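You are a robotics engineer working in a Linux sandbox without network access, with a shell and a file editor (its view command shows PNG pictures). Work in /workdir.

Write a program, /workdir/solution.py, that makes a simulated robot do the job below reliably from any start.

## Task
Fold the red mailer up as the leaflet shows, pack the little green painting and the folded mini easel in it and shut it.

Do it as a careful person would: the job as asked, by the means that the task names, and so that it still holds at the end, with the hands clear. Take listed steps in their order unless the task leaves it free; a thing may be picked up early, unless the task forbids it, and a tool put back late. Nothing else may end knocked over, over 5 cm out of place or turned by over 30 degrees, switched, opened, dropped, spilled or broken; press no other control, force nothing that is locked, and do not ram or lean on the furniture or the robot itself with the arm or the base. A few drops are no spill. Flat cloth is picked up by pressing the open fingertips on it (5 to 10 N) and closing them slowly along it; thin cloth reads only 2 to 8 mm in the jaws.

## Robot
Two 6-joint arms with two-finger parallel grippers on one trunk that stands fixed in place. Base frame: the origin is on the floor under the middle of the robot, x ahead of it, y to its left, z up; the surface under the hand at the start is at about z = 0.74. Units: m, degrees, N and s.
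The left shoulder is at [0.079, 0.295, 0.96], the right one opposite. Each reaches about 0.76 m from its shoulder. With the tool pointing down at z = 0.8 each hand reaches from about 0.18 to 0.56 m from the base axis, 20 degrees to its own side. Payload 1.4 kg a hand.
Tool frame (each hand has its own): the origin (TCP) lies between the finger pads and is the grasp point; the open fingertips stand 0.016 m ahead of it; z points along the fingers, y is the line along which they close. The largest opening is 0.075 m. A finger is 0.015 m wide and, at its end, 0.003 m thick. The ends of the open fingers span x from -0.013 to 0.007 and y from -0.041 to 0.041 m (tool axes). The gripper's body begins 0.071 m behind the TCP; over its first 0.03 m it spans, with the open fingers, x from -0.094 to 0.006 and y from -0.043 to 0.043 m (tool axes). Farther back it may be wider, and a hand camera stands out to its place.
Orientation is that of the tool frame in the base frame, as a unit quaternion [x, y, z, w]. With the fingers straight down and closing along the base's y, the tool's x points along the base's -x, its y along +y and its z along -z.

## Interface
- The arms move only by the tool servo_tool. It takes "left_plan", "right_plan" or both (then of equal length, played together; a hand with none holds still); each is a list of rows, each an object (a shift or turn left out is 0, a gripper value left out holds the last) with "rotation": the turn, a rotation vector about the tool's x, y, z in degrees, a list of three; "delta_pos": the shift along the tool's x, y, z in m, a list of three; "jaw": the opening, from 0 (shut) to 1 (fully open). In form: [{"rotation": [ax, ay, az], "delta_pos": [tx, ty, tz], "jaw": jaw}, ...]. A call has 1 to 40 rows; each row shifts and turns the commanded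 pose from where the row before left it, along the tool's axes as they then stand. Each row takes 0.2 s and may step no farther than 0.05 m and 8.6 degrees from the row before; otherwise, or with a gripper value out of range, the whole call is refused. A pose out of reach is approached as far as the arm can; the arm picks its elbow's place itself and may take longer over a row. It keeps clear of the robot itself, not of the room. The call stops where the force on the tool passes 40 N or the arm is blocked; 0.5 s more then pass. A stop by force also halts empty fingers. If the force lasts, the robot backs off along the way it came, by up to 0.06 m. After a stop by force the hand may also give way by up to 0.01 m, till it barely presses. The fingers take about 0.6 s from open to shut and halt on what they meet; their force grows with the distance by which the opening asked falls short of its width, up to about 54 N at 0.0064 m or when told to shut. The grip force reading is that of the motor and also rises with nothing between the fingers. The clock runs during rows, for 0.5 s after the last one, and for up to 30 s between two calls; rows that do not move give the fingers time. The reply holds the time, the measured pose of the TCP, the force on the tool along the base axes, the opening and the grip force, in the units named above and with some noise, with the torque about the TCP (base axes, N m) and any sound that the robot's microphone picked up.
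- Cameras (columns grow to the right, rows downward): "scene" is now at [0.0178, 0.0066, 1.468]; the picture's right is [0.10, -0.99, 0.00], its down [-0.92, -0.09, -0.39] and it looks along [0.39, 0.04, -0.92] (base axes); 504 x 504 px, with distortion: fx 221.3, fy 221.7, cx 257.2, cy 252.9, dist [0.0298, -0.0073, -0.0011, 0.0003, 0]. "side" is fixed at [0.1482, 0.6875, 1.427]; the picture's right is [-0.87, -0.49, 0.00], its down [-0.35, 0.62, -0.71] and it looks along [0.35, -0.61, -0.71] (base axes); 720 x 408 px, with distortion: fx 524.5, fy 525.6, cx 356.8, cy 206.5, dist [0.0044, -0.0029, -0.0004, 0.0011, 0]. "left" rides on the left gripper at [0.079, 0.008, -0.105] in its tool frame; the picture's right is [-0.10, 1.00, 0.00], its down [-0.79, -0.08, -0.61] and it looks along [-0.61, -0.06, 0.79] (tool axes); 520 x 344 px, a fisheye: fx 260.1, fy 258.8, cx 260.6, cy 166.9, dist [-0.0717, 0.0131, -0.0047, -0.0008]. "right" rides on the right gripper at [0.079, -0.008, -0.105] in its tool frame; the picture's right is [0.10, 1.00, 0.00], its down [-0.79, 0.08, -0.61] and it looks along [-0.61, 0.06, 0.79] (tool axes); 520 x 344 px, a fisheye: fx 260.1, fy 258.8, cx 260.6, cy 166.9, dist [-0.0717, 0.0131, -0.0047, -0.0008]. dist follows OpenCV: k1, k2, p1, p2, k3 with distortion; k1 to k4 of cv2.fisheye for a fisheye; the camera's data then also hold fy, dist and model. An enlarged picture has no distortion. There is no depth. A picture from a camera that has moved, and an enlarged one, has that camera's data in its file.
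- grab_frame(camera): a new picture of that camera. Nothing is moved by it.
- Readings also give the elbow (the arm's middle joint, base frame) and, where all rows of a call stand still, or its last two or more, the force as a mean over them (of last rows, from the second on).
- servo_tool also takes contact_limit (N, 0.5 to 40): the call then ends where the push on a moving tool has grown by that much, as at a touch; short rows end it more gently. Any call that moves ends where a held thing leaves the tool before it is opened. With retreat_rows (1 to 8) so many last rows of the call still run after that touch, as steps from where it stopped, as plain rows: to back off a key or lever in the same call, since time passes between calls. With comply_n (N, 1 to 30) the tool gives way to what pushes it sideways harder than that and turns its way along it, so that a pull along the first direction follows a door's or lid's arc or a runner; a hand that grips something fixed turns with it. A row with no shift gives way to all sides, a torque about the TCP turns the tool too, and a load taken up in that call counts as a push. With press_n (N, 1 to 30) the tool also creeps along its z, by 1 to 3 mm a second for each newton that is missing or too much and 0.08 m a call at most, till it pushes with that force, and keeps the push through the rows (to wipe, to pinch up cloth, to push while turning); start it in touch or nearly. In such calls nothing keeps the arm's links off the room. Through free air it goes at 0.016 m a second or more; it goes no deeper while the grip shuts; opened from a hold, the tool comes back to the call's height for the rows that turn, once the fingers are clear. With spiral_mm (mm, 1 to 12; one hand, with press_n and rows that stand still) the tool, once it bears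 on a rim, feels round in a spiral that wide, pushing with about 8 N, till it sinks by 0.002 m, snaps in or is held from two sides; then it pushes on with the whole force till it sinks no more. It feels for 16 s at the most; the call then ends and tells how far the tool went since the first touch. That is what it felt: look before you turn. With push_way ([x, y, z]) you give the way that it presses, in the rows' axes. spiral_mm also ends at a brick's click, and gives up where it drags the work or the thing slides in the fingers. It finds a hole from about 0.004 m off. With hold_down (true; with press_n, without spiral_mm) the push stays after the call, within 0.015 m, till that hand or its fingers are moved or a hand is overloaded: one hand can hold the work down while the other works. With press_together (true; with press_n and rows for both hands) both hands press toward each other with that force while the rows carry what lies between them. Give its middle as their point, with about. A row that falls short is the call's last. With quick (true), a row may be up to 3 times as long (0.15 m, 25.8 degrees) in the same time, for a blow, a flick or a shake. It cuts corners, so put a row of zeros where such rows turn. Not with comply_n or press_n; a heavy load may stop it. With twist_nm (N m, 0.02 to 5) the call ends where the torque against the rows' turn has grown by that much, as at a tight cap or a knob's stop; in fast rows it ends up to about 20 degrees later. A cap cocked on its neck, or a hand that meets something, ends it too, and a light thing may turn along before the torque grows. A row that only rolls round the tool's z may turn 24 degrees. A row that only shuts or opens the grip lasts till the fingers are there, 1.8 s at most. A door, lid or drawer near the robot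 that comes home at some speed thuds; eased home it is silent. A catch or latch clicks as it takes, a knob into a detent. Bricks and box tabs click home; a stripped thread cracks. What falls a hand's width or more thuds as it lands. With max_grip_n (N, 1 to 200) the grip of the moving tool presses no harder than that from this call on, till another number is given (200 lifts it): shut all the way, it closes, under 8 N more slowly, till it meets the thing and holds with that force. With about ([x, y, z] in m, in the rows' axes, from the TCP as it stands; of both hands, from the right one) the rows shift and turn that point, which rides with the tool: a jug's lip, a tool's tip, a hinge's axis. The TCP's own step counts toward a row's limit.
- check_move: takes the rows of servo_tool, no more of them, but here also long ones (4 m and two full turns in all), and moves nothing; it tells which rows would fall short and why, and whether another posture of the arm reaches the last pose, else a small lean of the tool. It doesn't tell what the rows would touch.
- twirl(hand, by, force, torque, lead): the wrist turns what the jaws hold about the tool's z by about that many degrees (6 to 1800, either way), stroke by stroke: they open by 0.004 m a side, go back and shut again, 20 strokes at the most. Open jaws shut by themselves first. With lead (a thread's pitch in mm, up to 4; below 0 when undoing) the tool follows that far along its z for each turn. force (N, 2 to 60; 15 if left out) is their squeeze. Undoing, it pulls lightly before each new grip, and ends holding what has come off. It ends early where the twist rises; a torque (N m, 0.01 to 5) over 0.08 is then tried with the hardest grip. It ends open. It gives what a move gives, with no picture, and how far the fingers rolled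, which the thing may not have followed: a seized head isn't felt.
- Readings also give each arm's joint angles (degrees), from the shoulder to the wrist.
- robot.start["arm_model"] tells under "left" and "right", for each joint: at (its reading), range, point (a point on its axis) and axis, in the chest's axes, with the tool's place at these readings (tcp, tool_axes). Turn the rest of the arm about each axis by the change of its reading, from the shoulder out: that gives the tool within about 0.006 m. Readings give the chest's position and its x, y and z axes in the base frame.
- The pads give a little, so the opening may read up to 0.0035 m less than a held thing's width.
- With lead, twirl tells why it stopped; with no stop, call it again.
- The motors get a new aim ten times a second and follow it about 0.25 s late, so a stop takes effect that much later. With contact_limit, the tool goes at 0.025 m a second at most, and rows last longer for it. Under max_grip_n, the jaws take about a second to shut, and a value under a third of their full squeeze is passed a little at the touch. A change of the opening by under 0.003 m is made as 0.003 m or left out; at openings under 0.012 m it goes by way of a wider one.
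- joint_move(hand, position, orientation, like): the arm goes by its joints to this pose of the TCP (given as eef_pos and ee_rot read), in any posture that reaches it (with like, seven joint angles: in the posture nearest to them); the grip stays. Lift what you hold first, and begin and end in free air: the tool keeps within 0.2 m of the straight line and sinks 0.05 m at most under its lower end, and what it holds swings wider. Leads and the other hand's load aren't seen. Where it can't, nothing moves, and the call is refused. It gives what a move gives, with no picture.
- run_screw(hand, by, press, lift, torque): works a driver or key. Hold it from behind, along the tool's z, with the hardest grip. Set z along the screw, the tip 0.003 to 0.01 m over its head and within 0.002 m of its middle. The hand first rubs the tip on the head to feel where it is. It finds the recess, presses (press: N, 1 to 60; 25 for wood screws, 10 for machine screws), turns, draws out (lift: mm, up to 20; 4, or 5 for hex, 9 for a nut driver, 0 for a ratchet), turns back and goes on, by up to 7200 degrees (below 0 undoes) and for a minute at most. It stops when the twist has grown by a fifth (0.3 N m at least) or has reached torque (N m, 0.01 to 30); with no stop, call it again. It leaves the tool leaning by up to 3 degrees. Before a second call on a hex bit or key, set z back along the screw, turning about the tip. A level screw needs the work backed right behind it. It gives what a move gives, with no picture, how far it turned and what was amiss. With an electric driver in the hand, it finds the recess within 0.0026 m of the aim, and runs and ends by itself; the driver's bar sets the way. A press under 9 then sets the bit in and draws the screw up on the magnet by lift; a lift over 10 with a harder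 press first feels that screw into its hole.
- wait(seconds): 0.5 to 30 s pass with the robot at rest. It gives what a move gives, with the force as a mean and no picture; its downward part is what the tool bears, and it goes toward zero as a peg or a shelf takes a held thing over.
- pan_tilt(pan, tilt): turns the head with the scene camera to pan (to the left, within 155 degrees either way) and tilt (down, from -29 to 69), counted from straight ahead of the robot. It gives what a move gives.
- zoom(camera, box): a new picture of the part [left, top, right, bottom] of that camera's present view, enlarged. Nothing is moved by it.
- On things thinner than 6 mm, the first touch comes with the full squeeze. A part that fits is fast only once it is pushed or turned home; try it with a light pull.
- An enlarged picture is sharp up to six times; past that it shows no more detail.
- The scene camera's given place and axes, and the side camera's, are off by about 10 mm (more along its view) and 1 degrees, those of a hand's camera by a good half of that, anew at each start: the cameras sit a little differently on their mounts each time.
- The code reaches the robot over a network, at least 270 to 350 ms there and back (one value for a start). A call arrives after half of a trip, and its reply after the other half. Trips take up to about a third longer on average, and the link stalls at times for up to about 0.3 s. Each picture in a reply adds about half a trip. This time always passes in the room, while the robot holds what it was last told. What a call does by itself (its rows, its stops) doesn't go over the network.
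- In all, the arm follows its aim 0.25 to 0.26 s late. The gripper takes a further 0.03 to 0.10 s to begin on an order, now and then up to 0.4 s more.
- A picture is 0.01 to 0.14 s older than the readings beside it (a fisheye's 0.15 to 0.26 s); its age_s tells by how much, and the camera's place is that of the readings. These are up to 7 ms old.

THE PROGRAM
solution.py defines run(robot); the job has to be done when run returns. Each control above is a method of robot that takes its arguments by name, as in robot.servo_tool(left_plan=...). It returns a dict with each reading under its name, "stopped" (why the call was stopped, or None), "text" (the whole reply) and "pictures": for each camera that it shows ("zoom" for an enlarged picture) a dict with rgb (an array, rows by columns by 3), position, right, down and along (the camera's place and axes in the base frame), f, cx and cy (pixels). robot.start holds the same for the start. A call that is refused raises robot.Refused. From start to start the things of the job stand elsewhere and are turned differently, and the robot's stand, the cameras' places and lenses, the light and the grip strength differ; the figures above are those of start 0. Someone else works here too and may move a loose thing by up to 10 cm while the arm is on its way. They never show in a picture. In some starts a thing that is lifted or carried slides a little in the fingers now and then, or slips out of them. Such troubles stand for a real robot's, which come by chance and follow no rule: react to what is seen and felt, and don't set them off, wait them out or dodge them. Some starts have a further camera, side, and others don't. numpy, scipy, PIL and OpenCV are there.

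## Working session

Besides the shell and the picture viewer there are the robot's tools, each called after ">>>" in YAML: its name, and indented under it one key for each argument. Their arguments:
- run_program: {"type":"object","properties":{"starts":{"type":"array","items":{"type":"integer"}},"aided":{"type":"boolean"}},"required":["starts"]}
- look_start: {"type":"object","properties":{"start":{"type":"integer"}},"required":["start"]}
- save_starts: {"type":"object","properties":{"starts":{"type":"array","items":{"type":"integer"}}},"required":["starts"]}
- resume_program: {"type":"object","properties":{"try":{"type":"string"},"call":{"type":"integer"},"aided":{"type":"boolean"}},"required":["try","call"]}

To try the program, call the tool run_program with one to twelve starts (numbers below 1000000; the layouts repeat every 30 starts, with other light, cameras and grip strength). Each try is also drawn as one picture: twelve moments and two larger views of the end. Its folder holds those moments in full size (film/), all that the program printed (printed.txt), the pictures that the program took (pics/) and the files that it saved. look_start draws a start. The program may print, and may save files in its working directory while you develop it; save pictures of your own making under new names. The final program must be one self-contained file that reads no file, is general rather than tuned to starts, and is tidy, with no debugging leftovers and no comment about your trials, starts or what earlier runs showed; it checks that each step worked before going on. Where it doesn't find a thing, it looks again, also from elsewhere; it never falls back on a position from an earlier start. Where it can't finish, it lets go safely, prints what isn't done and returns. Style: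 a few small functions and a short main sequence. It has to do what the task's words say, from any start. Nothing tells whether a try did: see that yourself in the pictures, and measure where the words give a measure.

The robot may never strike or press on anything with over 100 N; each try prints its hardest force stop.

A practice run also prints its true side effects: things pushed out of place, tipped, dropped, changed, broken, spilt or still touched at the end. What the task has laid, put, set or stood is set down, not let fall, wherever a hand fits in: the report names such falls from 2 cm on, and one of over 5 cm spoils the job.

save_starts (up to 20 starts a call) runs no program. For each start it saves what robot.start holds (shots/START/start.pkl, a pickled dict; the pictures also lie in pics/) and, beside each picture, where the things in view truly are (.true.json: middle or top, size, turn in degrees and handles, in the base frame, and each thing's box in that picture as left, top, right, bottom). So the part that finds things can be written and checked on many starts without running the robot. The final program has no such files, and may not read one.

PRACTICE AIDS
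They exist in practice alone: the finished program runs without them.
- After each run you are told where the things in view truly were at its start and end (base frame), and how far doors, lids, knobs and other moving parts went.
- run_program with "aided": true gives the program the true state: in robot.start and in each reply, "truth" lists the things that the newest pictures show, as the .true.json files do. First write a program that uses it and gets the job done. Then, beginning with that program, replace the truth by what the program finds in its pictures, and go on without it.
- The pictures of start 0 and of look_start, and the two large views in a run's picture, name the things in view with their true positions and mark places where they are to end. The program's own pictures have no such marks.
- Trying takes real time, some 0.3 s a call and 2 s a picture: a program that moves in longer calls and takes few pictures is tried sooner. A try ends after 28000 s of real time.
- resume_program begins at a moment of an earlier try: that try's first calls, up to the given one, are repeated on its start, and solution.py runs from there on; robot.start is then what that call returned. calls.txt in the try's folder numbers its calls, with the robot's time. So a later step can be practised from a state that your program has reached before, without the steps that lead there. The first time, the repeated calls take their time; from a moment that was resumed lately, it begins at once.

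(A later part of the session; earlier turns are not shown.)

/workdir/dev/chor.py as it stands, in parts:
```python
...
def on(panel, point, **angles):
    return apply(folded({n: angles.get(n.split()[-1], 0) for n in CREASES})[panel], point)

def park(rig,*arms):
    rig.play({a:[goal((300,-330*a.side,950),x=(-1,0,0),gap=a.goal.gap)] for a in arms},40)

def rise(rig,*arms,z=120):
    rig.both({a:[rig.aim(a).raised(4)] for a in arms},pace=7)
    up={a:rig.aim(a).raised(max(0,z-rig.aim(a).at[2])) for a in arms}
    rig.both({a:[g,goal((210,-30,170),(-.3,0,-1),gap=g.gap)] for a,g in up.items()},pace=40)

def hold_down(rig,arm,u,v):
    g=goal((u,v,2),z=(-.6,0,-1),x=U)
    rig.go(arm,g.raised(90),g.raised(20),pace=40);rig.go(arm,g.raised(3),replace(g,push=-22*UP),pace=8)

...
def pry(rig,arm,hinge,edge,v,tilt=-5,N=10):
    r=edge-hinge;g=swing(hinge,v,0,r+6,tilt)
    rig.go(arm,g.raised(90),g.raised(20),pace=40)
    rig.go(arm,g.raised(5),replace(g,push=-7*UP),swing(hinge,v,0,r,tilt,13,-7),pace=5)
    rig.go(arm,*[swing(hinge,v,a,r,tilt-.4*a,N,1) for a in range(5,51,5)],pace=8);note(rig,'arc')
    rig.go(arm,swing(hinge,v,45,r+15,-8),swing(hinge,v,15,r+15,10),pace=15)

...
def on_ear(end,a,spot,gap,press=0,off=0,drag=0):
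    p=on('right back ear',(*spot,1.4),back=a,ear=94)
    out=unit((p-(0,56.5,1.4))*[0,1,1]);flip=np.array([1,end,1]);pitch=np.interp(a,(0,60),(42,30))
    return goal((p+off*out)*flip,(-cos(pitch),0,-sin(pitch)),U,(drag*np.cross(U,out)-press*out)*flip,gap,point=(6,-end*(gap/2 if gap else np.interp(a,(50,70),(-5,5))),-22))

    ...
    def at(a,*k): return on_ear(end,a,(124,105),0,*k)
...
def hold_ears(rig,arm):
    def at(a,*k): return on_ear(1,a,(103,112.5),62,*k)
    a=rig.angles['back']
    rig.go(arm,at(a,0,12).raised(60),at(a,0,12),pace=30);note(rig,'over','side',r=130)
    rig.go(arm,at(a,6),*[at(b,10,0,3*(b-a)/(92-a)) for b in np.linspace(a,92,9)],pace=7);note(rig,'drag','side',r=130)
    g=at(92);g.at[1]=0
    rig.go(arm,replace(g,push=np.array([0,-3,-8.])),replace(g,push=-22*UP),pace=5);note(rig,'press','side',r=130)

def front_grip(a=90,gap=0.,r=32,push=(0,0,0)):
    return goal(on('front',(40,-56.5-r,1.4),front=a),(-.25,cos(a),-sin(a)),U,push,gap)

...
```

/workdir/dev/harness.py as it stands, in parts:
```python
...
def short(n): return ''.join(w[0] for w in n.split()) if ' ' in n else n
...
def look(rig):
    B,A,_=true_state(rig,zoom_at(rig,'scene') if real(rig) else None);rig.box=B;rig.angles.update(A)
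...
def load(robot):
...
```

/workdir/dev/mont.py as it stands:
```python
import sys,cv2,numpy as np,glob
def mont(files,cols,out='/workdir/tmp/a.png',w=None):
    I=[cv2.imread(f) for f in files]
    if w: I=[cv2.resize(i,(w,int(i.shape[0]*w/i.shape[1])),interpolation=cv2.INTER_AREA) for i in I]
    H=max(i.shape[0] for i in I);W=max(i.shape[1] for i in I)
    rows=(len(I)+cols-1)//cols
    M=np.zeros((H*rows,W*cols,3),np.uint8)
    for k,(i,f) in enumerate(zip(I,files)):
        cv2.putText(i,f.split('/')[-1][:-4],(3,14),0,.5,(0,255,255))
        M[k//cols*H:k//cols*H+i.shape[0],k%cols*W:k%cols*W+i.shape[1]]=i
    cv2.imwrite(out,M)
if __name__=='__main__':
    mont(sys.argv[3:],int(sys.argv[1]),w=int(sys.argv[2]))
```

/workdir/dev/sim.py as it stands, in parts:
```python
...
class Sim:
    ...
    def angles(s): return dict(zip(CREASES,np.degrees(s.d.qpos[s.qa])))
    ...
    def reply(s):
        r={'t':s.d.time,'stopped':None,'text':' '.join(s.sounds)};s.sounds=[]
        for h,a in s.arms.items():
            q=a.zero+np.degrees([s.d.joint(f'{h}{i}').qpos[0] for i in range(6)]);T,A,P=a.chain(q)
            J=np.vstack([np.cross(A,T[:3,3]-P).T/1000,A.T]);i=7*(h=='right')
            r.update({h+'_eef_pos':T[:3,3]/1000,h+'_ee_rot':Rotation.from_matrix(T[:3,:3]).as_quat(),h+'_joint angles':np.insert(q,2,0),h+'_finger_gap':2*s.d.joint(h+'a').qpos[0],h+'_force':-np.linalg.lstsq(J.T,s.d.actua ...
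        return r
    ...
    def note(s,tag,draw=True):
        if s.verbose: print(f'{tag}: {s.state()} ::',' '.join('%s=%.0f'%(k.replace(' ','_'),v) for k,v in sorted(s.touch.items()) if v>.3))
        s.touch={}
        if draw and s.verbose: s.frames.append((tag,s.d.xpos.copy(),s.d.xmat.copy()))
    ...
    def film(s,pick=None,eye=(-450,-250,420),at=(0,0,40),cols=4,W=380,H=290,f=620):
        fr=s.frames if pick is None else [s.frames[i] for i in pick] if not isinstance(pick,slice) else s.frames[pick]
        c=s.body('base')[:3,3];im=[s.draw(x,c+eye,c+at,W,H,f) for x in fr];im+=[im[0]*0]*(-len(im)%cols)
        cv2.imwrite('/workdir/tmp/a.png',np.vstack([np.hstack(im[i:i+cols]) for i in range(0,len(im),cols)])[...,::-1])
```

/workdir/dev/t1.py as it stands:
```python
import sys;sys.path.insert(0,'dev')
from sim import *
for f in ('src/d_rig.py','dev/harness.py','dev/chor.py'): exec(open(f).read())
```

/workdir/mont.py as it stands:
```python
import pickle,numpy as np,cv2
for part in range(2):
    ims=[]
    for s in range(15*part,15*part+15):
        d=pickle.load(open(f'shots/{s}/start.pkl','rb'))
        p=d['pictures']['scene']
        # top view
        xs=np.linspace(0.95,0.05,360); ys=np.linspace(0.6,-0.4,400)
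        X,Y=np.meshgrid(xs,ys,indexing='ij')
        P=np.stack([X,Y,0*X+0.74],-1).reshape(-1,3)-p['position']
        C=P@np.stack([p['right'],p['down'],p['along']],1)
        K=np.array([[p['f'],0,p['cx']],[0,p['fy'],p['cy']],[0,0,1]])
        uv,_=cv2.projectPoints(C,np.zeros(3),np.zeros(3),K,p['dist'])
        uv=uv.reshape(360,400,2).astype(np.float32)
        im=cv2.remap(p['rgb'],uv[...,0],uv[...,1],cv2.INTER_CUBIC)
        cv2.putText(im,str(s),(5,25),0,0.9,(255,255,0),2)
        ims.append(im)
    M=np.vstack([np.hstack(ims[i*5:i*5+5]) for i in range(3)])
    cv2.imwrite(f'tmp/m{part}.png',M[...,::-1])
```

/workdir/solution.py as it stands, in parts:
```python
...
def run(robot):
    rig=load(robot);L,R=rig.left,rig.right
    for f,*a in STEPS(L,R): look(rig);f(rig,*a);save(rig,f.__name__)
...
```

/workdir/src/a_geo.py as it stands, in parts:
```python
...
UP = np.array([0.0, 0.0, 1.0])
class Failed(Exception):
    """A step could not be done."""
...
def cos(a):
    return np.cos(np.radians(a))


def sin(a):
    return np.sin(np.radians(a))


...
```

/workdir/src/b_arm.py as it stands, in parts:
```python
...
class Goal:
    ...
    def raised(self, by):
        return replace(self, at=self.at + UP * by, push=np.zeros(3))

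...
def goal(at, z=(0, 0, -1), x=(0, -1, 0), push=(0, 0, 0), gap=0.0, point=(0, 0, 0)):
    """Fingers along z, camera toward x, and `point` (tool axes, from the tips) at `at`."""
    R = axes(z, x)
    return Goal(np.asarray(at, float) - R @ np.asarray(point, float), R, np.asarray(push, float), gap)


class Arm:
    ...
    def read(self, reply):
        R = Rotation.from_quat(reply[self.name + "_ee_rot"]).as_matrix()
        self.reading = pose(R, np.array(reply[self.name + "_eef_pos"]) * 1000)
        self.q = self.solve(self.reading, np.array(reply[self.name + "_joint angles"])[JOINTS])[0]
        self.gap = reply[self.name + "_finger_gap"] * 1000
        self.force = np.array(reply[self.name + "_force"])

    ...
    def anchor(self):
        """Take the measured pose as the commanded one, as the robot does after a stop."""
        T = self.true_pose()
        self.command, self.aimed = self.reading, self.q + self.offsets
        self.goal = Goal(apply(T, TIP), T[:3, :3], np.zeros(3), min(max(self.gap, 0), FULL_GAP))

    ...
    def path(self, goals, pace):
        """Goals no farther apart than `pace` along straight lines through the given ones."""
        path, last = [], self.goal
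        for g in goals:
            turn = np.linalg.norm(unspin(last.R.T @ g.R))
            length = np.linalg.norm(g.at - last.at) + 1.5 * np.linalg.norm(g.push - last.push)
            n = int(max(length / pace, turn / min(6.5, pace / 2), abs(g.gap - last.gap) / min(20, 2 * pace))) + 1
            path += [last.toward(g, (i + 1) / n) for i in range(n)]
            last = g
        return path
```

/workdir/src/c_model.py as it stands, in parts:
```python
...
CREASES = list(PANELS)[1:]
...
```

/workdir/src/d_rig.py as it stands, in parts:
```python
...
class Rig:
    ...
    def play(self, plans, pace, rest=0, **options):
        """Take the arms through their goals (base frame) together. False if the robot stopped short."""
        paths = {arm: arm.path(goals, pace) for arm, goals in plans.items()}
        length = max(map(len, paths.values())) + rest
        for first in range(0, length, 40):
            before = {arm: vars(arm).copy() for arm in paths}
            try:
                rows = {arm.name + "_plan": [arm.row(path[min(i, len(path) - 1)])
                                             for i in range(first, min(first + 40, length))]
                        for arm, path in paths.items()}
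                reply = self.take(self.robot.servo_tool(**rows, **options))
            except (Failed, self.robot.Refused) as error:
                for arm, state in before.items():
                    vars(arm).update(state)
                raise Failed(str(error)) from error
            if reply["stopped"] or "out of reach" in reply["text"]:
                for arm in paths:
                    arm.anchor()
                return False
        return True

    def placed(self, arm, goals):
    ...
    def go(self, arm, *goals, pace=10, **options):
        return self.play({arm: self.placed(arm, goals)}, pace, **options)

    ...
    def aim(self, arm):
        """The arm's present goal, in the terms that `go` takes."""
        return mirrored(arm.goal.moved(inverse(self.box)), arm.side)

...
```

View /workdir/start0/pics/000_side.png

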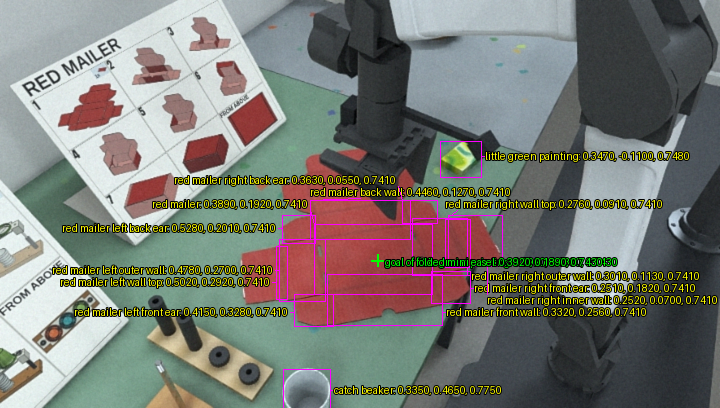

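View /workdir/tmp/a.png

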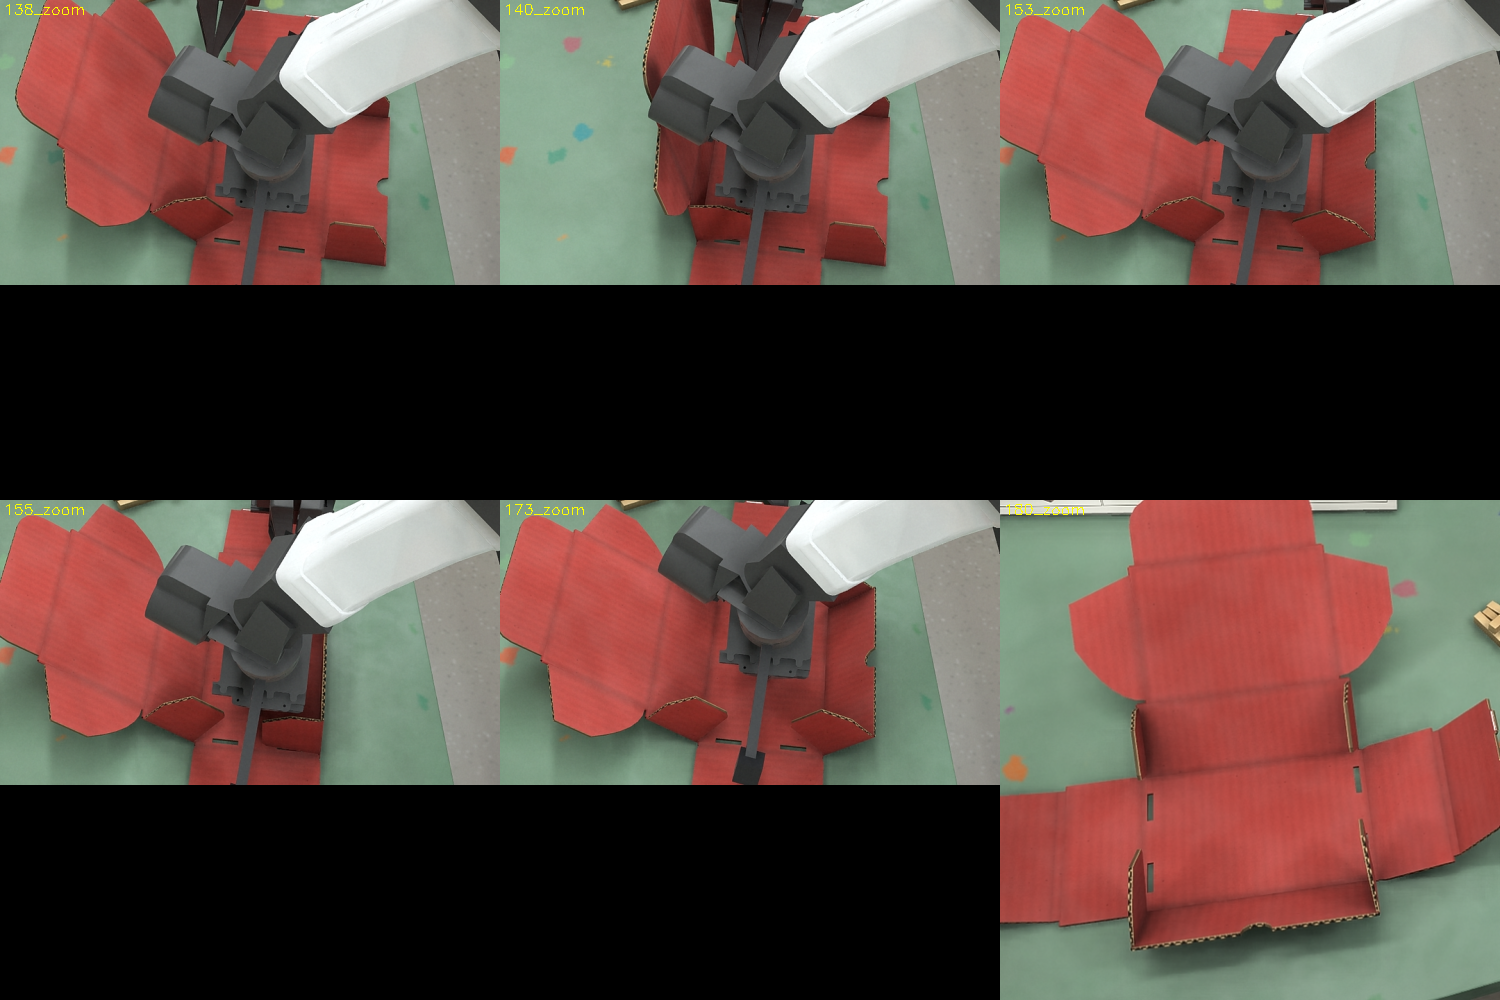

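```bash
cd /workdir; cat runs/036*/printed.txt | cut -c1-220 | head -60; ls runs | tail -8; sed -n 120,200p runs/036*/calls.txt | cut -c1-150 | head -40
```

```text
arc | box 0 0 y0 t0 | rbe=95 lbe=42 | R[ 4 -7 -4] f[ 4 -2 27] g0.0 L[ 0 -5 -5] f[ 7 -4  3] g0.0
flat | box 0 0 y0 t0 | rbe=95 lbe=172 | R[ 4 -7 -4] f[ 4 -1 27] g0.0 L[ 1 -2  2] f[ 3 -4 11] g0.0
ear | box -1 -0 y0 t0 | rfe=95 | R[0 1 0] f[-1  2  0] g0.0 L[ 0 -1  0] f[0 3 0] g0.0
SAVED crease_ear 163.0
arc | box 0 0 y0 t0 | rfe=95 rbe=95 lfe=48 lbe=96 | R[ 8 -6 -4] f[ 5 -1 33] g0.0 L[-2 -1 -1] f[ 6 -2  5] g0.0
flat | box 0 0 y0 t0 | rfe=95 rbe=95 lfe=172 lbe=96 | R[ 8 -6 -4] f[ 8 -2 32] g0.0 L[ 2 -2  1] f[ 3  0 13] g0.0
ear | box 0 0 y0 t0 | rfe=95 lfe=95 | R[ 0  1 -1] f[ 1 -2 -1] g0.0 L[2 1 0] f[ 0 -3 -1] g0.0
SAVED crease_ear 199.6
arc | box 0 0 y0 t0 | rfe=95 rbe=95 lfe=95 lbe=96 lt=17 li=28 | R[ 7 -7 -4] f[ 5 -2 27] g0.0 L[ 1  0 -2] f[ 7 -3  4] g0.0
lip | box 0 0 y0 t0 | rfe=95 lfe=95 lt=2 li=9 | R[-1  1  0] f[-1  2  0] g0.0 L[-1 -1  1] f[0 2 0] g0.0
SAVED lip 228.4
w60 | box 0 -1 y-1 t0 | back=44 rbe=96 lfe=95 lbe=96 lt=2 li=9 | R[ 1 16  1] f[0 6 4] g0.0 L[ 3 -7 -2] f[ 4 -2 28] g0.0
w95 | box 0 -1 y-1 t0 | back=82 lid=-6 rfe=95 rbe=104 lfe=95 lbe=96 lt=2 | R[-5 16 10] f[ 2  1 10] g0.0 L[ 3 -7 -2] f[ 2 -2 27] g0.0
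wall | box 0 -1 y-1 t0 | rfe=95 lfe=95 lt=2 li=9 | R[ 0  3 -1] f[-1 -1 -2] g0.0 L[1 3 1] f[-1 -4  0] g0.0
SAVED crease_wall 259.5
w60 | box 1 3 y2 t0 | front=39 back=35 rfe=104 rbe=95 lfe=95 lbe=96 lt=3 li=9 | R[  0 -21   1] f[ 2 -7  8] g0.0 L[ 2 -5 -2] f[ 4 -1 28] g0.0
w95 | box 1 3 y2 t0 | front=92 back=35 rfe=103 rbe=95 lfe=95 lbe=96 lt=3 li=9 | R[-3 -5  5] f[1 0 9] g0.0 L[ 2 -5 -2] f[ 3 -2 27] g0.0
wall | box 1 3 y2 t0 | rfe=95 lfe=95 lt=3 li=9 | R[-1  2 -1] f[ 1 -2  0] g0.0 L[1 2 0] f[ 0 -3  0] g0.0
SAVED crease_wall 290.6
arc | box 0 0 y0 t0 | front=44 back=35 rfe=95 rbe=95 rt=16 ri=32 lfe=95 lbe=96 lt=3 | R[ 1  0 -1] f[5 1 4] g0.0 L[ 3 -7 -4] f[ 3 -2 27] g0.0
lip | box 0 0 y0 t0 | front=44 back=35 rfe=95 rbe=95 rt=2 ri=12 lfe=95 lbe=96 lt=3 | R[ 5 -7 -1] f[ 0  0 -1] g0.0 L[ 3 -7 -4] f[ 5 -1 28] g0.0
   >> stopped in row 9 (right hand): the force on the tool passed its limit at 40 N (the readings are from after the stop); the commanded pose is now the measured one
side up | box 0 0 y0 t0 | front=44 back=35 rfe=95 rbe=95 rt=2 ri=12 lfe=95 lbe=96 lt=3 | R[0 0 0] f[-1  2  0] g0.0 L[ 0 -3  2] f[ 2  0 12] g0.0
side | box -2 1 y0 t0 | rfe=95 ro=17 rt=5 ri=27 lfe=95 lt=3 li=10 | R[ 2 -2 -1] f[ 1  0 -2] g0.0 L[-2 10  2] f[-1 -3 -1] g0.0
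SAVED crease_side 327.0
   >> right hand out of reach, approached as far as the arm can: row 1 (row 1: the arm would meet the robot's body; short by 0.009 m and 0.0 degrees)
SAVED pinch_front 340.5
over | box 0 0 y0 t30 | front=45 back=34 rfe=95 ro=17 rt=5 lfe=95 lbe=96 lt=3 li=10 | R[ 3 -1 -4] f[ 1 -1  1] g0.0 L[-12   7  16] f[ 1 -1  1] g62.0
drag | box -15 -7 y18 t26 | front=58 back=34 rfe=95 rbe=95 ro=17 lfe=104 lbe=96 lt=3 li=10 | R[ 6 -6 -5] f[ 2 -1  0] g0.0 L[-2  7 -1] f[ 2  4 -1] g61.9
press | box -29 -3 y29 t27 | front=55 back=33 rfe=95 rbe=95 ro=17 lfe=99 lbe=96 lt=3 li=10 | R[ 6 -6 -5] f[0 0 1] g0.0 L[  8   1 -15] f[ 0 -1  1] g62.0
SAVED hold_ears 356.2
Traceback (most recent call last):
  File "solution.py", line 283, in play
    rows = {arm.name + "_plan": [arm.row(path[min(i, len(path) - 1)])
                                 ~~~~~~~^^^^^^^^^^^^^^^^^^^^^^^^^^^^^
  File "solution.py", line 172, in row
    raise Failed(f"the {self.name} hand cannot reach {g.at.round()}")
<run_path>.Failed: the right hand cannot reach [ 478. -140.  903.]

The above exception was the direct cause of the following exception:

Traceback (most recent call last):
  File "solution.py", line 464, in run
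    for f,*a in STEPS(L,R): look(rig);f(rig,*a);save(rig,f.__name__)
                                      ~^^^^^^^^
  File "solution.py", line 437, in let_go_front
    rig.go(arm,front_grip(89),front_grip(89,8),front_grip(89,8,75),pace=12);rise(rig,arm)
                                                                            ~~~~^^^^^^^^^
  File "solution.py", line 381, in rise
    rig.both({a:[g,goal((210,-30,170),(-.3,0,-1),gap=g.gap)] for a,g in up.items()},pace=40)
    ~~~~~~~~^^^^^^^^^^^^^^^^^^^^^^^^^^^^^^^^^^^^^^^^^^^^^^^^^^^^^^^^^^^^^^^^^^^^^^^^^^^^^^^^
  File "solution.py", line 304, in both
    return self.play({arm: self.placed(arm, goals) for arm, goals in plans.items()}, pace, **options)
           ~~~~~~~~~^^^^^^^^^^^^^^^^^^^^^^^^^^^^^^^^^^^^^^^^^^^^^^^^^^^^^^^^^^^^^^^^^^^^^^^^^^^^^^^^^
  File "solution.py", line 328, in _p
    n=len(s.heard);r=_play(s,*a,**k)
029_start14
030_start14
031_start14
032_start14
033_start14
034_start14
035_start14
036_start14
120 277.9 s servo_tool
121 278.3 s zoom
122 281.3 s servo_tool
123 283.4 s servo_tool
124 287.9 s servo_tool
125 289.2 s wait
126 290.6 s wait
127 290.9 s zoom
128 295.2 s servo_tool
129 297.6 s servo_tool
130 299.7 s servo_tool
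131 303.3 s servo_tool
132 306.7 s servo_tool
133 308.0 s wait
134 310.1 s servo_tool
135 311.4 s wait
136 314.0 s servo_tool
137 314.3 s zoom
138 318.0 s servo_tool
139 320.0 s servo_tool
140 324.3 s servo_tool
141 325.7 s wait
142 327.0 s wait
143 327.4 s zoom
144 331.7 s servo_tool
145 332.8 s servo_tool
146 335.7 s servo_tool
147 339.1 s servo_tool
148 340.5 s wait
149 340.9 s zoom
150 345.5 s servo_tool
151 345.9 s zoom
152 351.1 s servo_tool
153 351.6 s zoom
154 354.3 s servo_tool
155 354.6 s zoom
156 356.2 s wait
157 356.6 s zoom
158 360.0 s servo_tool
159 361.1 s servo_tool
```

```bash
cd /workdir; python3 - <<'E'
s=open('src/d_rig.py').read()
s=s.replace('''            if reply["stopped"] or "out of reach" in reply["text"]:
                for arm in paths:
                    arm.anchor()
                return False
        return True
''','''            if reply["stopped"] or "out of reach" in reply["text"]:
                for arm in self.arms if reply["stopped"] else paths:
                    arm.anchor()
                raise Failed(reply["stopped"] or "a move fell short")
''').replace(' together. False if the robot stopped short."""',' together."""')
open('src/d_rig.py','w').write(s)
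s=open('dev/chor.py').read()
a=s.index('def front_grip');
s=s[:a]+'''def front_grip(a=90,gap=0.,r=32,push=(0,0,0),v=0):
    t=max(a,78)
    return goal(on('front',(48,-56.5-r,1.4),front=a)+V*v,(-.5,cos(t),-sin(t)),U,push,gap)

def pinch_front(rig,arm):
    a=rig.angles['front'];other=rig.other(arm)
    g=front_grip(a,40,42,v=-5)
    rig.go(arm,g.raised(90),g.raised(40),pace=40);rig.go(arm,g,pace=12);note(rig,'astride','side',r=130)
    rig.go(arm,front_grip(60,26,38),front_grip(75,14,34),front_grip(89,8),pace=7);note(rig,'up')
    rig.go(arm,front_grip(89),front_grip(89,push=-10*UP),rest=2);note(rig,'pinched','side',r=130)
    rise(rig,other)

def let_go_front(rig,arm):
    rig.go(arm,front_grip(89),front_grip(89,12),rest=2);note(rig,'loose');rig.go(arm,front_grip(89,12,75),pace=12);rise(rig,arm);note(rig,'left','side',r=130)

def lip(rig,arm,stay=False):
    other=rig.other(arm);hold_down(rig,other,45,15);pry(rig,arm,154,210.5,0);rise(rig,arm,*[other][stay:]);note(rig,'lip')

def straddle(at,gap,push=(0,0,0),pitch=25,lean=0):
    """inner fingertip at (u, z)"""
    return goal((at[0],-8,at[1]),(-sin(lean),sin(pitch)*cos(lean),-cos(pitch)*cos(lean)),push=push,gap=gap,point=(0,gap/2+1,0))

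def raise_side(rig,arm):
    def up(a,r=108): return straddle((88.2+r*cos(a)+3,r*sin(a)),np.interp(a,(40,90),(0,50)),pitch=np.interp(a,(40,90),(0,25)),lean=np.interp(a,(30,90),(35,0)))
    low=[straddle(p,0,pitch=0,lean=35) for p in ((222,3),(207,3),(200,14))]
    rig.go(arm,low[0].raised(90),low[0].raised(20),pace=40);rig.go(arm,*low,pace=6);note(rig,'under','side',at=(150,0,20),r=130)
    rig.go(arm,*[up(b) for b in range(20,91,10)]);note(rig,'up','side',r=130)

def roll_side(rig,arm):
    def over(f,r=44): return straddle((88.2-6.8*min(f,90)/90-r*sin(f)+3*cos(f),60.4+r*cos(f)+3*sin(f)),50)
    rig.go(arm,*[over(f) for f in (15,30,45,60)]);note(rig,'o60','side',r=130)
    rig.go(arm,*[over(f) for f in (75,90,105,120)]);note(rig,'o120','side',r=130)
    rig.go(arm,straddle((42,25),48));note(rig,'deep','side',r=130)
    rig.go(arm,straddle((70,22),20),pace=4);note(rig,'g20','side',r=130)
    rig.go(arm,straddle((79,22),10),straddle((84,22),0),pace=3,rest=2);note(rig,'g0','side',r=130)
'''
s=s.replace('''    up={a:rig.aim(a).raised(max(0,z-rig.aim(a).at[2])) for a in arms}''','''    up={a:rig.aim(a).raised(max(0,z-rig.aim(a).at[2])) for a in arms}''')
open('dev/chor.py','w').write(s)
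E
cat > tmp/y.py <<'E'
exec(open('dev/t1.py').read())
A={n:95 for n in CREASES if 'ear' in n};A.update({'left inner':10,'front':44,'back':35})
s=Sim((397,16,-97),A);rig=load(s);L,R=rig.left,rig.right
park(rig,L,R)
try:
    for f,*a in ((lip,R,True),(pinch_front,R),(hold_ears,L),(let_go_front,R),(raise_side,R),(roll_side,R)): look(rig);f(rig,*a)
    note(rig,"end")
except Failed as e: print(e)
s.film(slice(2,18),eye=(-450,-120,330),f=620,cols=4,W=380,H=270)
E
time ./px tmp/y.py
```

```text
arc: box 397 21 -0 y-97 t0 front=44 back=31 rfe=95 rbe=95 rt=12 ri=33 lfe=95 lbe=95 li=10 :: R.a0|right_inner=12 
lip: box 397 21 -0 y-97 t0 front=44 back=31 rfe=95 rbe=95 ri=12 lfe=95 lbe=95 li=10 :: R.a0|right_inner=7
astride: box 397 21 -0 y-97 t0 front=44 back=31 rfe=95 rbe=95 ri=12 lfe=95 lbe=95 li=10 :: 
up: box 397 21 -0 y-97 t0 front=79 back=31 rfe=95 rbe=95 ri=12 lfe=95 lbe=95 li=10 :: 
pinched: box 397 21 -0 y-97 t0 front=89 back=31 rfe=95 rbe=95 ri=12 lfe=95 lbe=95 li=10 :: Traceback (most recent call last):
  File "/workdir/tmp/y.py", line 6, in <module>
    for f,*a in ((lip,R,True),(pinch_front,R),(hold_ears,L),(let_go_front,R),(raise_side,R),(roll_side,R)): look(rig);f(rig,*a)
                                                                                                                      ~^^^^^^^^
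  File "<string>", line 52, in hold_ears
  File "<string>", line 50, in go
  File "<string>", line 13, in _p
  File "<string>", line 36, in play
  File "/workdir/dev/sim.py", line 107, in servo_tool
    assert np.linalg.norm(r['delta_pos'])<=.05 and np.linalg.norm(r['rotation'])<=8.6,r
           ^^^^^^^^^^^^^^^^^^^^^^^^^^^^^^^^^^^^^^^^^^^^^^^^^^^^^^^^^^^^^^^^^^^^^^^^^^
AssertionError: {'delta_pos': [-0.008354105238270734, -0.009414311438004702, 0.006505219319739126], 'rotation': [2.8319572243041393, -3.0313954366283986, 7.642409688252649], 'jaw': 0.055111111111111104}

real	0m3.238s
user	0m3.278s
sys	0m0.090s
```

```bash
cd /workdir; sed -i 's/turn \/ min(6.5, pace \/ 2)/turn \/ min(5.5, pace \/ 2)/' src/b_arm.py; time ./px tmp/y.py
```

```text
arc: box 397 21 -0 y-97 t0 front=44 back=31 rfe=95 rbe=95 rt=13 ri=32 lfe=95 lbe=95 li=10 :: R.a0|right_inner=13 
lip: box 397 21 -0 y-97 t0 front=44 back=31 rfe=95 rbe=95 ri=12 lfe=95 lbe=95 li=10 :: R.a0|right_inner=10
astride: box 397 21 -0 y-97 t0 front=44 back=31 rfe=95 rbe=95 ri=12 lfe=95 lbe=95 li=10 :: 
up: box 397 21 -0 y-97 t0 front=79 back=31 rfe=95 rbe=95 ri=12 lfe=95 lbe=95 li=10 :: 
pinched: box 397 21 -0 y-97 t0 front=89 back=31 rfe=95 rbe=95 ri=12 lfe=95 lbe=95 li=10 :: 
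over: box 397 21 -0 y-97 t0 front=89 back=31 rfe=95 rbe=95 ri=12 lfe=95 lbe=95 li=10 :: L.b0|left_back_ear=0 
drag: box 397 22 -0 y-97 t0 front=89 back=76 rfe=95 rbe=95 ri=12 lfe=95 lbe=89 li=10 :: L.a0|left_back_ear=11 L.b0|left_back_ear=3 
press: box 397 22 -0 y-97 t0 front=89 back=81 rfe=95 rbe=95 ri=12 lfe=94 lbe=90 li=10 :: L.a0|left_back_ear=17 L.b0|left_front_ear=10 
loose: box 397 22 -0 y-97 t0 front=89 back=81 rfe=95 rbe=95 ri=12 lfe=94 lbe=90 li=10 :: L.a0|left_back_ear=19 L.b0|left_front_ear=9 
left: box 397 22 -0 y-97 t0 front=89 back=81 rfe=95 rbe=95 ri=12 lfe=94 lbe=90 li=10 :: L.a0|left_back_ear=15 L.b0|left_front_ear=10
under: box 397 22 -0 y-97 t0 front=89 back=81 rfe=95 rbe=95 rt=4 ri=17 lfe=94 lbe=89 li=10 :: L.a0|left_back_ear=13 L.b0|left_front_ear=10 R.a0|right_inner=3
up: box 396 23 -0 y-97 t0 front=79 back=78 rfe=95 rbe=95 ro=65 rt=19 ri=31 lfe=92 lbe=89 li=10 :: L.a0|left_back_ear=17 L.b0|left_front_ear=25 R.a0|right_inner=3
o60: box 396 23 -0 y-97 t0 front=77 back=76 rfe=95 rbe=95 ro=80 rt=49 ri=30 lfe=91 lbe=88 li=10 :: L.a0|left_back_ear=26 L.b0|left_front_ear=13 R.a0|right_inner=3
o120: box 396 23 -0 y-97 t0 front=80 back=79 rfe=119 rbe=123 ro=95 rt=76 ri=6 lfe=90 lbe=89 li=10 :: L.a0|left_back_ear=22 L.b0|left_front_ear=13 R.a0|right_inner=4 R.b0|right_inner=39 R.b0|right_top=27
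deep: box 396 23 -0 y-97 t0 front=80 back=79 rfe=120 rbe=124 ro=96 rt=77 ri=5 lfe=90 lbe=90 li=10 :: L.a0|left_back_ear=22 L.b0|left_front_ear=4 R.a0|right_inner=5 R.b0|right_inner=83 R.b0|right_top=25
g20: box 396 23 -0 y-96 t0 front=80 back=79 rfe=122 rbe=125 ro=96 rt=77 ri=5 lfe=91 lbe=92 li=10 :: L.a0|left_back_ear=23 L.b0|left_front_ear=5 R.a0|right_inner=7 R.b0|right_inner=94
g0: box 396 23 -0 y-95 t0 front=80 back=79 rfe=121 rbe=125 ro=96 rt=73 ri=14 lfe=91 lbe=93 li=10 :: L.a0|left_back_ear=24 L.b0|left_front_ear=8 R.a0|right_inner=48 R.b0|right_inner=96
end: box 396 23 -0 y-95 t0 front=80 back=79 rfe=121 rbe=125 ro=96 rt=73 ri=14 lfe=91 lbe=93 li=10 :: 
real	0m7.391s
user	0m7.531s
sys	0m0.064s
```

```bash
cd /workdir; ./st "(lip,R,True),(pinch_front,R),(hold_ears,L),(let_go_front,R),(raise_side,R)"
```

```text
(no output)
```

>>> resume_program:
  try: "036_start14"
  call: 126
  aided: true

```text
start 14: the program ran to its end; ended at 382 s after 46 calls; force stops 0; side effects: mailer left back ear is still touched; mailer right inner is still touched; mailer left front ear is still touched; picture: runs/037_start14/film.png
truly, at the start (base frame, m): red mailer middle [0.397, 0.016, 0.741], turned -98.0 degrees; little green painting middle [0.405, -0.271, 0.748], turned 179.0 degrees; red mailer inside top [0.401, 0.016, 0.743], turned -98.0 degrees; folded mini easel middle [0.51, -0.235, 0.749], turned -61.0 degrees; drain hopper middle [0.335, 0.54, 0.765], turned -90.0 degrees; red mailer right inner wall middle [0.37, -0.165, 0.741], turned to 0.0 degrees (shut 90.0, open 0.0); catch beaker middle [0.335, 0.315, 0.775], turned -90.0 degrees; red mailer right wall top middle [0.375, -0.133, 0.741], turned to 0.0 degrees (shut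 90.0, open 0.0); thumb nut middle [0.431, 0.315, 0.757], turned -90.0 degrees; red mailer right outer wall middle [0.38, -0.1, 0.741], turned to -0.0 degrees (shut 90.0, open 0.0); thumb nut middle [0.483, 0.315, 0.757], turned -90.0 degrees; spacer tube middle [0.529, 0.315, 0.787], turned -90.0 degrees; red mailer right back ear middle [0.465, -0.104, 0.741], turned to 0.0 degrees (shut 90.0, open 0.0); red mailer right front ear middle [0.297, -0.08, 0.741], turned to -0.0 degrees (shut 90.0, open 0.0); peg board middle [0.505, 0.315, 0.753], turned -90.0 degrees; spacer tube middle [0.579, 0.315, 0.787], turned -90.0 degrees
truly, at the end (base frame, m): red mailer middle [0.398, 0.016, 0.741], turned -97.0 degrees; little green painting middle [0.405, -0.271, 0.748], turned 179.0 degrees; red mailer inside top [0.402, 0.015, 0.743], turned -97.0 degrees; folded mini easel middle [0.51, -0.235, 0.749], turned -61.0 degrees; red mailer left back ear middle [0.443, 0.093, 0.772], turned to 96.4 degrees (shut 90.0, open 0.0); red mailer right inner wall middle [0.386, -0.083, 0.83], turned to 29.7 degrees (shut 90.0, open 0.0); red mailer left front ear middle [0.377, 0.101, 0.77], turned to 96.2 degrees (shut 90.0, open 0.0); red mailer right wall top middle [0.385, -0.094, 0.8], turned to 14.5 degrees (shut 90.0, open 0.0); red mailer left outer wall middle [0.413, 0.133, 0.742], turned to 0.6 degrees (shut 90.0, open 0.0); red mailer left lid wing middle [0.481, 0.105, 0.855], turned to -0.8 degrees (shut 90.0, open 0.0); red mailer right lid wing middle [0.456, -0.091, 0.855], turned to 0.1 degrees (shut 90.0, open 0.0); red mailer back wall middle [0.458, 0.008, 0.771], turned to 83.1 degrees (shut 90.0, open 0.0); red mailer left wall top middle [0.417, 0.165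, 0.742], turned to 2.7 degrees (shut 90.0, open 0.0); red mailer right outer wall middle [0.386, -0.083, 0.769], turned to 68.8 degrees (shut 90.0, open 0.0); red mailer right front ear middle [0.356, -0.063, 0.77], turned to 94.7 degrees (shut 90.0, open 0.0); red mailer front wall middle [0.342, 0.023, 0.771], turned to 89.1 degrees (shut 90.0, open 0.0)
truly, parts that move: red mailer right inner wall turns from 90 (shut) to 0 (open) degrees: 0 at the start, 0 to 31.8 on the way, 29.7 at the end; red mailer right wall top turns from 90 (shut) to 0 (open) degrees: 0 at the start, -0.1 to 15.8 on the way, 14.5 at the end; red mailer right outer wall turns from 90 (shut) to 0 (open) degrees: -0 at the start, -0 to 69.1 on the way, 68.8 at the end; red mailer right back ear turns from 90 (shut) to 0 (open) degrees: 0 at the start, 0 to 104.3 on the way, 95.3 at the end; red mailer right front ear turns from 90 (shut) to 0 (open) degrees: -0 at the start, -0 to 103.7 on the way, 94.7 at the end; red mailer left inner wall turns from 90 (shut) to 0 (open) degrees: -0 at the start, -0 to 28.1 on the way, 9.5 at the end; red mailer left wall top turns from 90 (shut) to 0 (open) degrees: -0 at the start, -0 to 16.7 on the way, 2.7 at the end; red mailer left outer wall turns from 90 (shut) to 0 (open) degrees: 0 at the start, 0 to 0.7 on the way, 0.6 at the end
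arc | box 0 0 y0 t0 | front=44 back=35 rfe=95 rbe=95 rt=16 ri=32 lfe=95 lbe=96 lt=3 li=10 | R[ 1  0 -1] f[ 7 -2  4] g0.0 L[ 3 -7 -4] f[ 3 -1 27] g0.0
lip | box 0 0 y0 t0 | front=44 back=35 rfe=95 rbe=95 lfe=95 lbe=96 lt=3 li=10 | R[ 1  0 -1] f[0 2 0] g0.0 L[ 3 -7 -4] f[ 4 -2 28] g0.0
SAVED lip 317.0
astride | box 0 0 y0 t0 | front=44 back=35 rfe=95 rbe=95 rt=2 lfe=95 lbe=96 lt=3 li=10 | R[ 5 -2 -1] f[-1  0  1] g40.0 L[ 3 -7 -4] f[ 3 -1 28] g0.0
up | box 0 0 y0 t0 | front=81 back=35 rfe=95 rbe=95 rt=2 ri=12 lfe=95 lbe=96 lt=3 li=10 | R[-1 -5  0] f[ 0 -3  0] g7.7 L[ 3 -7 -4] f[ 4 -1 29] g0.0
pinched | box 0 0 y0 t0 | front=88 back=35 rfe=95 rbe=95 rt=2 ri=12 lfe=95 lbe=96 lt=3 li=10 | R[ 0 -1 -1] f[ 0  0 12] g2.5 L[ 3 -7 -4] f[ 4 -2 27] g0.0
SAVED pinch_front 340.2
over | box 0 0 y0 t0 | front=88 back=35 rfe=95 rbe=95 rt=2 lfe=95 lbe=96 lt=3 | R[ 0 -1 -1] f[ 0 -1 13] g2.5 L[ 2 -3  0] f[0 1 1] g62.3
drag | box 0 0 y0 t0 | front=89 back=71 rfe=95 rbe=95 lfe=95 lbe=93 lt=3 li=10 | R[ 0 -2 -1] f[ 1  0 11] g2.5 L[ 3 17 -1] f[0 3 7] g62.6
press | box 0 0 y0 t0 | front=89 back=83 rfe=95 rbe=95 lfe=96 lbe=96 lt=3 li=10 | R[ 0 -1 -1] f[ 0  0 10] g2.5 L[ 2  9 -3] f[ 0  3 15] g62.1
SAVED hold_ears 356.2
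loose | box 0 0 y0 t0 | front=89 back=83 rfe=95 rbe=95 lfe=96 lbe=96 lt=3 li=10 | R[-1  0  0] f[ 1 -1  0] g12.5 L[ 2 10 -3] f[ 0  2 16] g62.1
left | box 0 0 y0 t0 | front=89 back=83 rbe=95 lfe=96 lbe=96 lt=3 li=10 | R[ 0  2 -1] f[ 0 -2 -1] g12.5 L[ 2 10 -3] f[ 0  2 16] g62.1
SAVED let_go_front 369.2
under | box -1 -0 y0 t0 | front=89 back=83 rt=5 ri=15 lfe=96 lbe=96 lt=3 li=10 | R[ 4 -3 -3] f[ 3  0 -2] g0.0 L[ 2 10 -3] f[-1  3 15] g62.1
up | box -1 -1 y0 t0 | front=89 back=83 rfe=95 ro=69 rt=15 ri=30 lfe=96 lbe=96 lt=3 | R[ 1  0 -1] f[ 2 -2  1] g50.3 L[ 2  9 -4] f[-2  1 15] g62.1
SAVED raise_side 381.5
```

```bash
cd /workdir; ./sv 037; ls runs/037*/pics | tail -16 | tr '\n' ' '; python3 - <<'E'
import glob,json,subprocess
from PIL import Image
f=[x for x in sorted(glob.glob('runs/037*/pics/*zoom.png')) if Image.open(x).size[0]!=Image.open(x).size[1]][-8:]
subprocess.run(['python3','dev/mont.py','3','500']+[f[i] for i in (0,1,2,4,6,7)])
E
```

```text
/workdir/runs/037_start14
lip:138 pinch_front:149 hold_ears:157 let_go_front:165 raise_side:172 
192_zoom.json 192_zoom.png 194_zoom.json 194_zoom.png 196_zoom.json 196_zoom.png 198_zoom.json 198_zoom.png 205_zoom.json 205_zoom.png 207_zoom.json 207_zoom.png 210_zoom.json 210_zoom.png 213_zoom.json 213_zoom.png 
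```

View /workdir/tmp/a.png

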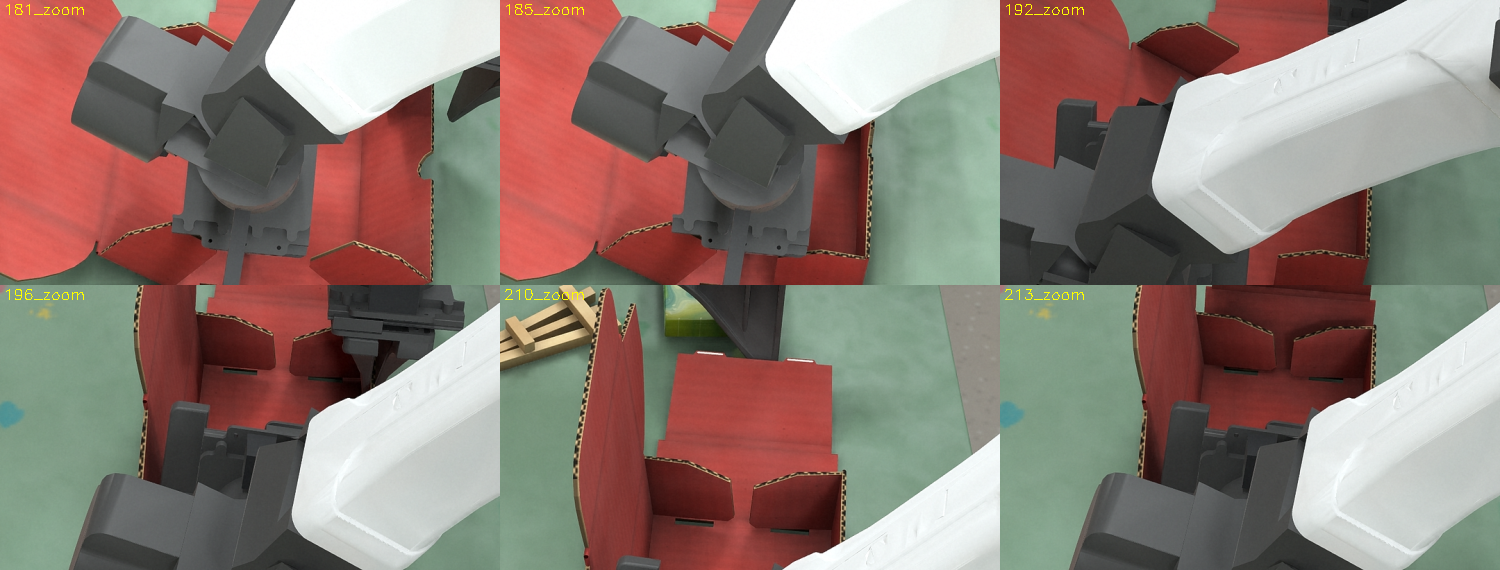

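```bash
cd /workdir; python3 - <<'E'
s=open('dev/chor.py').read()
s=s.replace("at(b,10,0,3*(b-a)/(92-a))","at(b,10,0,7*(b-a)/(92-a))").replace("replace(g,push=np.array([0,-3,-8.])),replace(g,push=-22*UP)","replace(g,push=np.array([0,-5,-8.])),replace(g,push=np.array([0,-2,-26.]))")
open('dev/chor.py','w').write(s)
E
./px tmp/y.py | tail -13;  ./st "(hold_ears,L),(let_go_front,R),(raise_side,R),(roll_side,R)"
```

```text
over: box 397 21 -0 y-97 t0 front=89 back=31 rfe=95 rbe=95 ri=12 lfe=95 lbe=95 li=10 :: L.b0|left_back_ear=0 
drag: box 397 22 -0 y-97 t0 front=89 back=84 rfe=95 rbe=95 ri=12 lfe=95 lbe=96 li=10 :: L.a0|left_back_ear=13 L.a3|left_wing=4 L.b0|left_back_ear=3 
press: box 396 22 -0 y-96 t0 front=89 back=82 rfe=95 rbe=95 ri=12 lfe=95 lbe=92 li=10 :: L.a0|left_back_ear=21 L.a3|left_wing=4 L.b0|left_front_ear=13 
loose: box 396 22 -0 y-96 t0 front=87 back=82 rfe=95 rbe=95 ri=12 lfe=96 lbe=91 li=10 :: L.a0|left_back_ear=22 L.b0|left_front_ear=14 
left: box 396 22 -0 y-96 t0 front=84 back=82 rfe=95 rbe=95 ri=12 lfe=97 lbe=89 li=10 :: L.a0|left_back_ear=22 L.b0|left_front_ear=14
under: box 396 22 -0 y-97 t0 front=84 back=82 rfe=95 rbe=95 rt=4 ri=17 lfe=97 lbe=88 li=10 :: L.a0|left_back_ear=20 L.b0|left_front_ear=14 R.a0|right_inner=3
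up: box 396 22 -0 y-97 t0 front=82 back=70 rfe=95 rbe=95 ro=70 rt=13 ri=28 lfe=96 lbe=83 li=10 :: L.a0|left_back_ear=21 L.b0|left_front_ear=25 R.a0|right_inner=5
o60: box 396 22 -0 y-97 t0 front=81 back=70 rfe=107 rbe=100 ro=93 rt=31 ri=30 lfe=97 lbe=83 li=10 :: L.a0|left_back_ear=18 L.b0|left_front_ear=22 R.a0|right_inner=5
o120: box 396 22 -0 y-97 t0 front=79 back=70 rfe=115 rbe=106 ro=95 rt=40 ri=76 lfe=97 lbe=83 li=10 :: L.a0|left_back_ear=16 L.b0|left_front_ear=24 R.a0|right_inner=10
deep: box 396 22 -0 y-97 t0 front=79 back=69 rfe=94 rbe=89 ro=89 rt=32 ri=99 lfe=97 lbe=83 li=10 :: L.a0|left_back_ear=15 L.b0|left_front_ear=23 R.a0|right_inner=11 R.b0|right_outer=7 R.b1|right_outer=8
g20: box 396 22 -0 y-97 t0 front=79 back=69 rfe=91 rbe=88 ro=87 rt=31 ri=101 lfe=97 lbe=83 li=10 :: L.a0|left_back_ear=15 L.b0|left_front_ear=19 R.a0|right_inner=70 R.b0|right_outer=67 R.b1|right_outer=43
g0: box 396 21 -0 y-97 t0 front=79 back=69 rfe=91 rbe=88 ro=87 rt=31 ri=101 lfe=96 lbe=83 li=10 :: L.a0|left_back_ear=14 L.b0|left_front_ear=19 R.a0|right_inner=74 R.b0|right_outer=68
end: box 396 21 -0 y-97 t0 front=79 back=69 rfe=91 rbe=88 ro=87 rt=31 ri=101 lfe=96 lbe=83 li=10 :: 
```

```bash
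cd /workdir; python3 - <<'E'
s=open('dev/chor.py').read()
s=s.replace("return goal((p+off*out)*flip,(-cos(pitch),0,-sin(pitch)),U,","return goal((p+off*out)*flip,(-cos(pitch),.09*(gap>0),-sin(pitch)),-UP,")
open('dev/chor.py','w').write(s)
E
./px tmp/y.py | tail -13;  ./st "(hold_ears,L),(let_go_front,R),(raise_side,R),(roll_side,R)"
```

```text
over: box 397 21 -0 y-97 t0 front=89 back=31 rfe=95 rbe=95 ri=12 lfe=95 lbe=95 li=10 :: 
drag: box 397 22 -0 y-97 t0 front=89 back=89 rfe=95 rbe=95 ri=12 lfe=95 lbe=103 li=10 :: L.a0|left_back_ear=14 L.a3|left_wing=2 L.a3|lid=1 
press: box 397 22 -0 y-97 t0 front=89 back=92 rfe=95 rbe=95 ri=12 lfe=95 lbe=95 li=10 :: L.a0|left_back_ear=30 L.a3|left_wing=1 L.a3|lid=2 
loose: box 397 22 -0 y-97 t0 front=85 back=92 rfe=95 rbe=95 ri=12 lfe=95 lbe=94 li=10 :: L.a0|left_back_ear=28 L.b0|left_front_ear=5 
left: box 397 22 -0 y-97 t0 front=85 back=92 rfe=95 rbe=95 ri=12 lfe=95 lbe=94 li=10 :: L.a0|left_back_ear=23 L.b0|left_front_ear=5
under: box 397 22 -0 y-97 t0 front=85 back=92 rfe=95 rbe=95 rt=4 ri=17 lfe=95 lbe=94 li=10 :: L.a0|left_back_ear=22 L.b0|left_front_ear=6 R.a0|right_inner=3
up: box 397 21 -0 y-97 t0 front=83 back=92 rfe=95 rbe=95 ro=64 rt=22 ri=31 lfe=94 lbe=91 li=10 :: L.a0|left_back_ear=29 L.b0|left_front_ear=18 R.a0|right_inner=3
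o60: box 401 23 -0 y-94 t0 front=69 back=86 rfe=95 rbe=95 ro=60 rt=43 ri=22 lfe=90 lbe=87 li=10 :: L.a0|left_back_ear=23 L.b0|left_front_ear=26 R.a0|right_inner=5 R.a3|flap=16 R.b0|right_inner=2
o120: box 401 23 -0 y-94 t0 front=68 back=83 rfe=109 rbe=125 ro=30 rt=100 ri=41 lfe=90 lbe=86 li=10 :: L.a0|left_back_ear=10 L.b0|left_front_ear=26 R.b0|right_inner=27
deep: box 401 23 -0 y-94 t0 front=65 back=81 rfe=106 rbe=113 ro=24 rt=100 ri=67 lfe=91 lbe=86 li=10 :: L.a0|left_back_ear=16 L.b0|left_front_ear=25 R.b0|right_inner=10
g20: box 402 23 -0 y-94 t0 front=62 back=80 rfe=102 rbe=108 ro=23 rt=100 ri=70 lfe=91 lbe=85 li=10 :: L.a0|left_back_ear=10 L.b0|left_front_ear=26 R.a0|right_front_ear=1 R.b0|right_inner=4
g0: box 400 22 -0 y-95 t0 front=59 back=43 rfe=91 rbe=95 ro=11 rt=93 ri=71 lfe=91 lbe=95 li=10 :: L.b0|left_front_ear=30 R.a0|right_front_ear=41 R.a1|right_front_ear=35 R.b0|right_front_ear=42 R.b0|right_inner=5 R.b1|right_front_ear=36
end: box 400 22 -0 y-95 t0 front=59 back=43 rfe=91 rbe=95 ro=11 rt=93 ri=71 lfe=91 lbe=95 li=10 :: 
```

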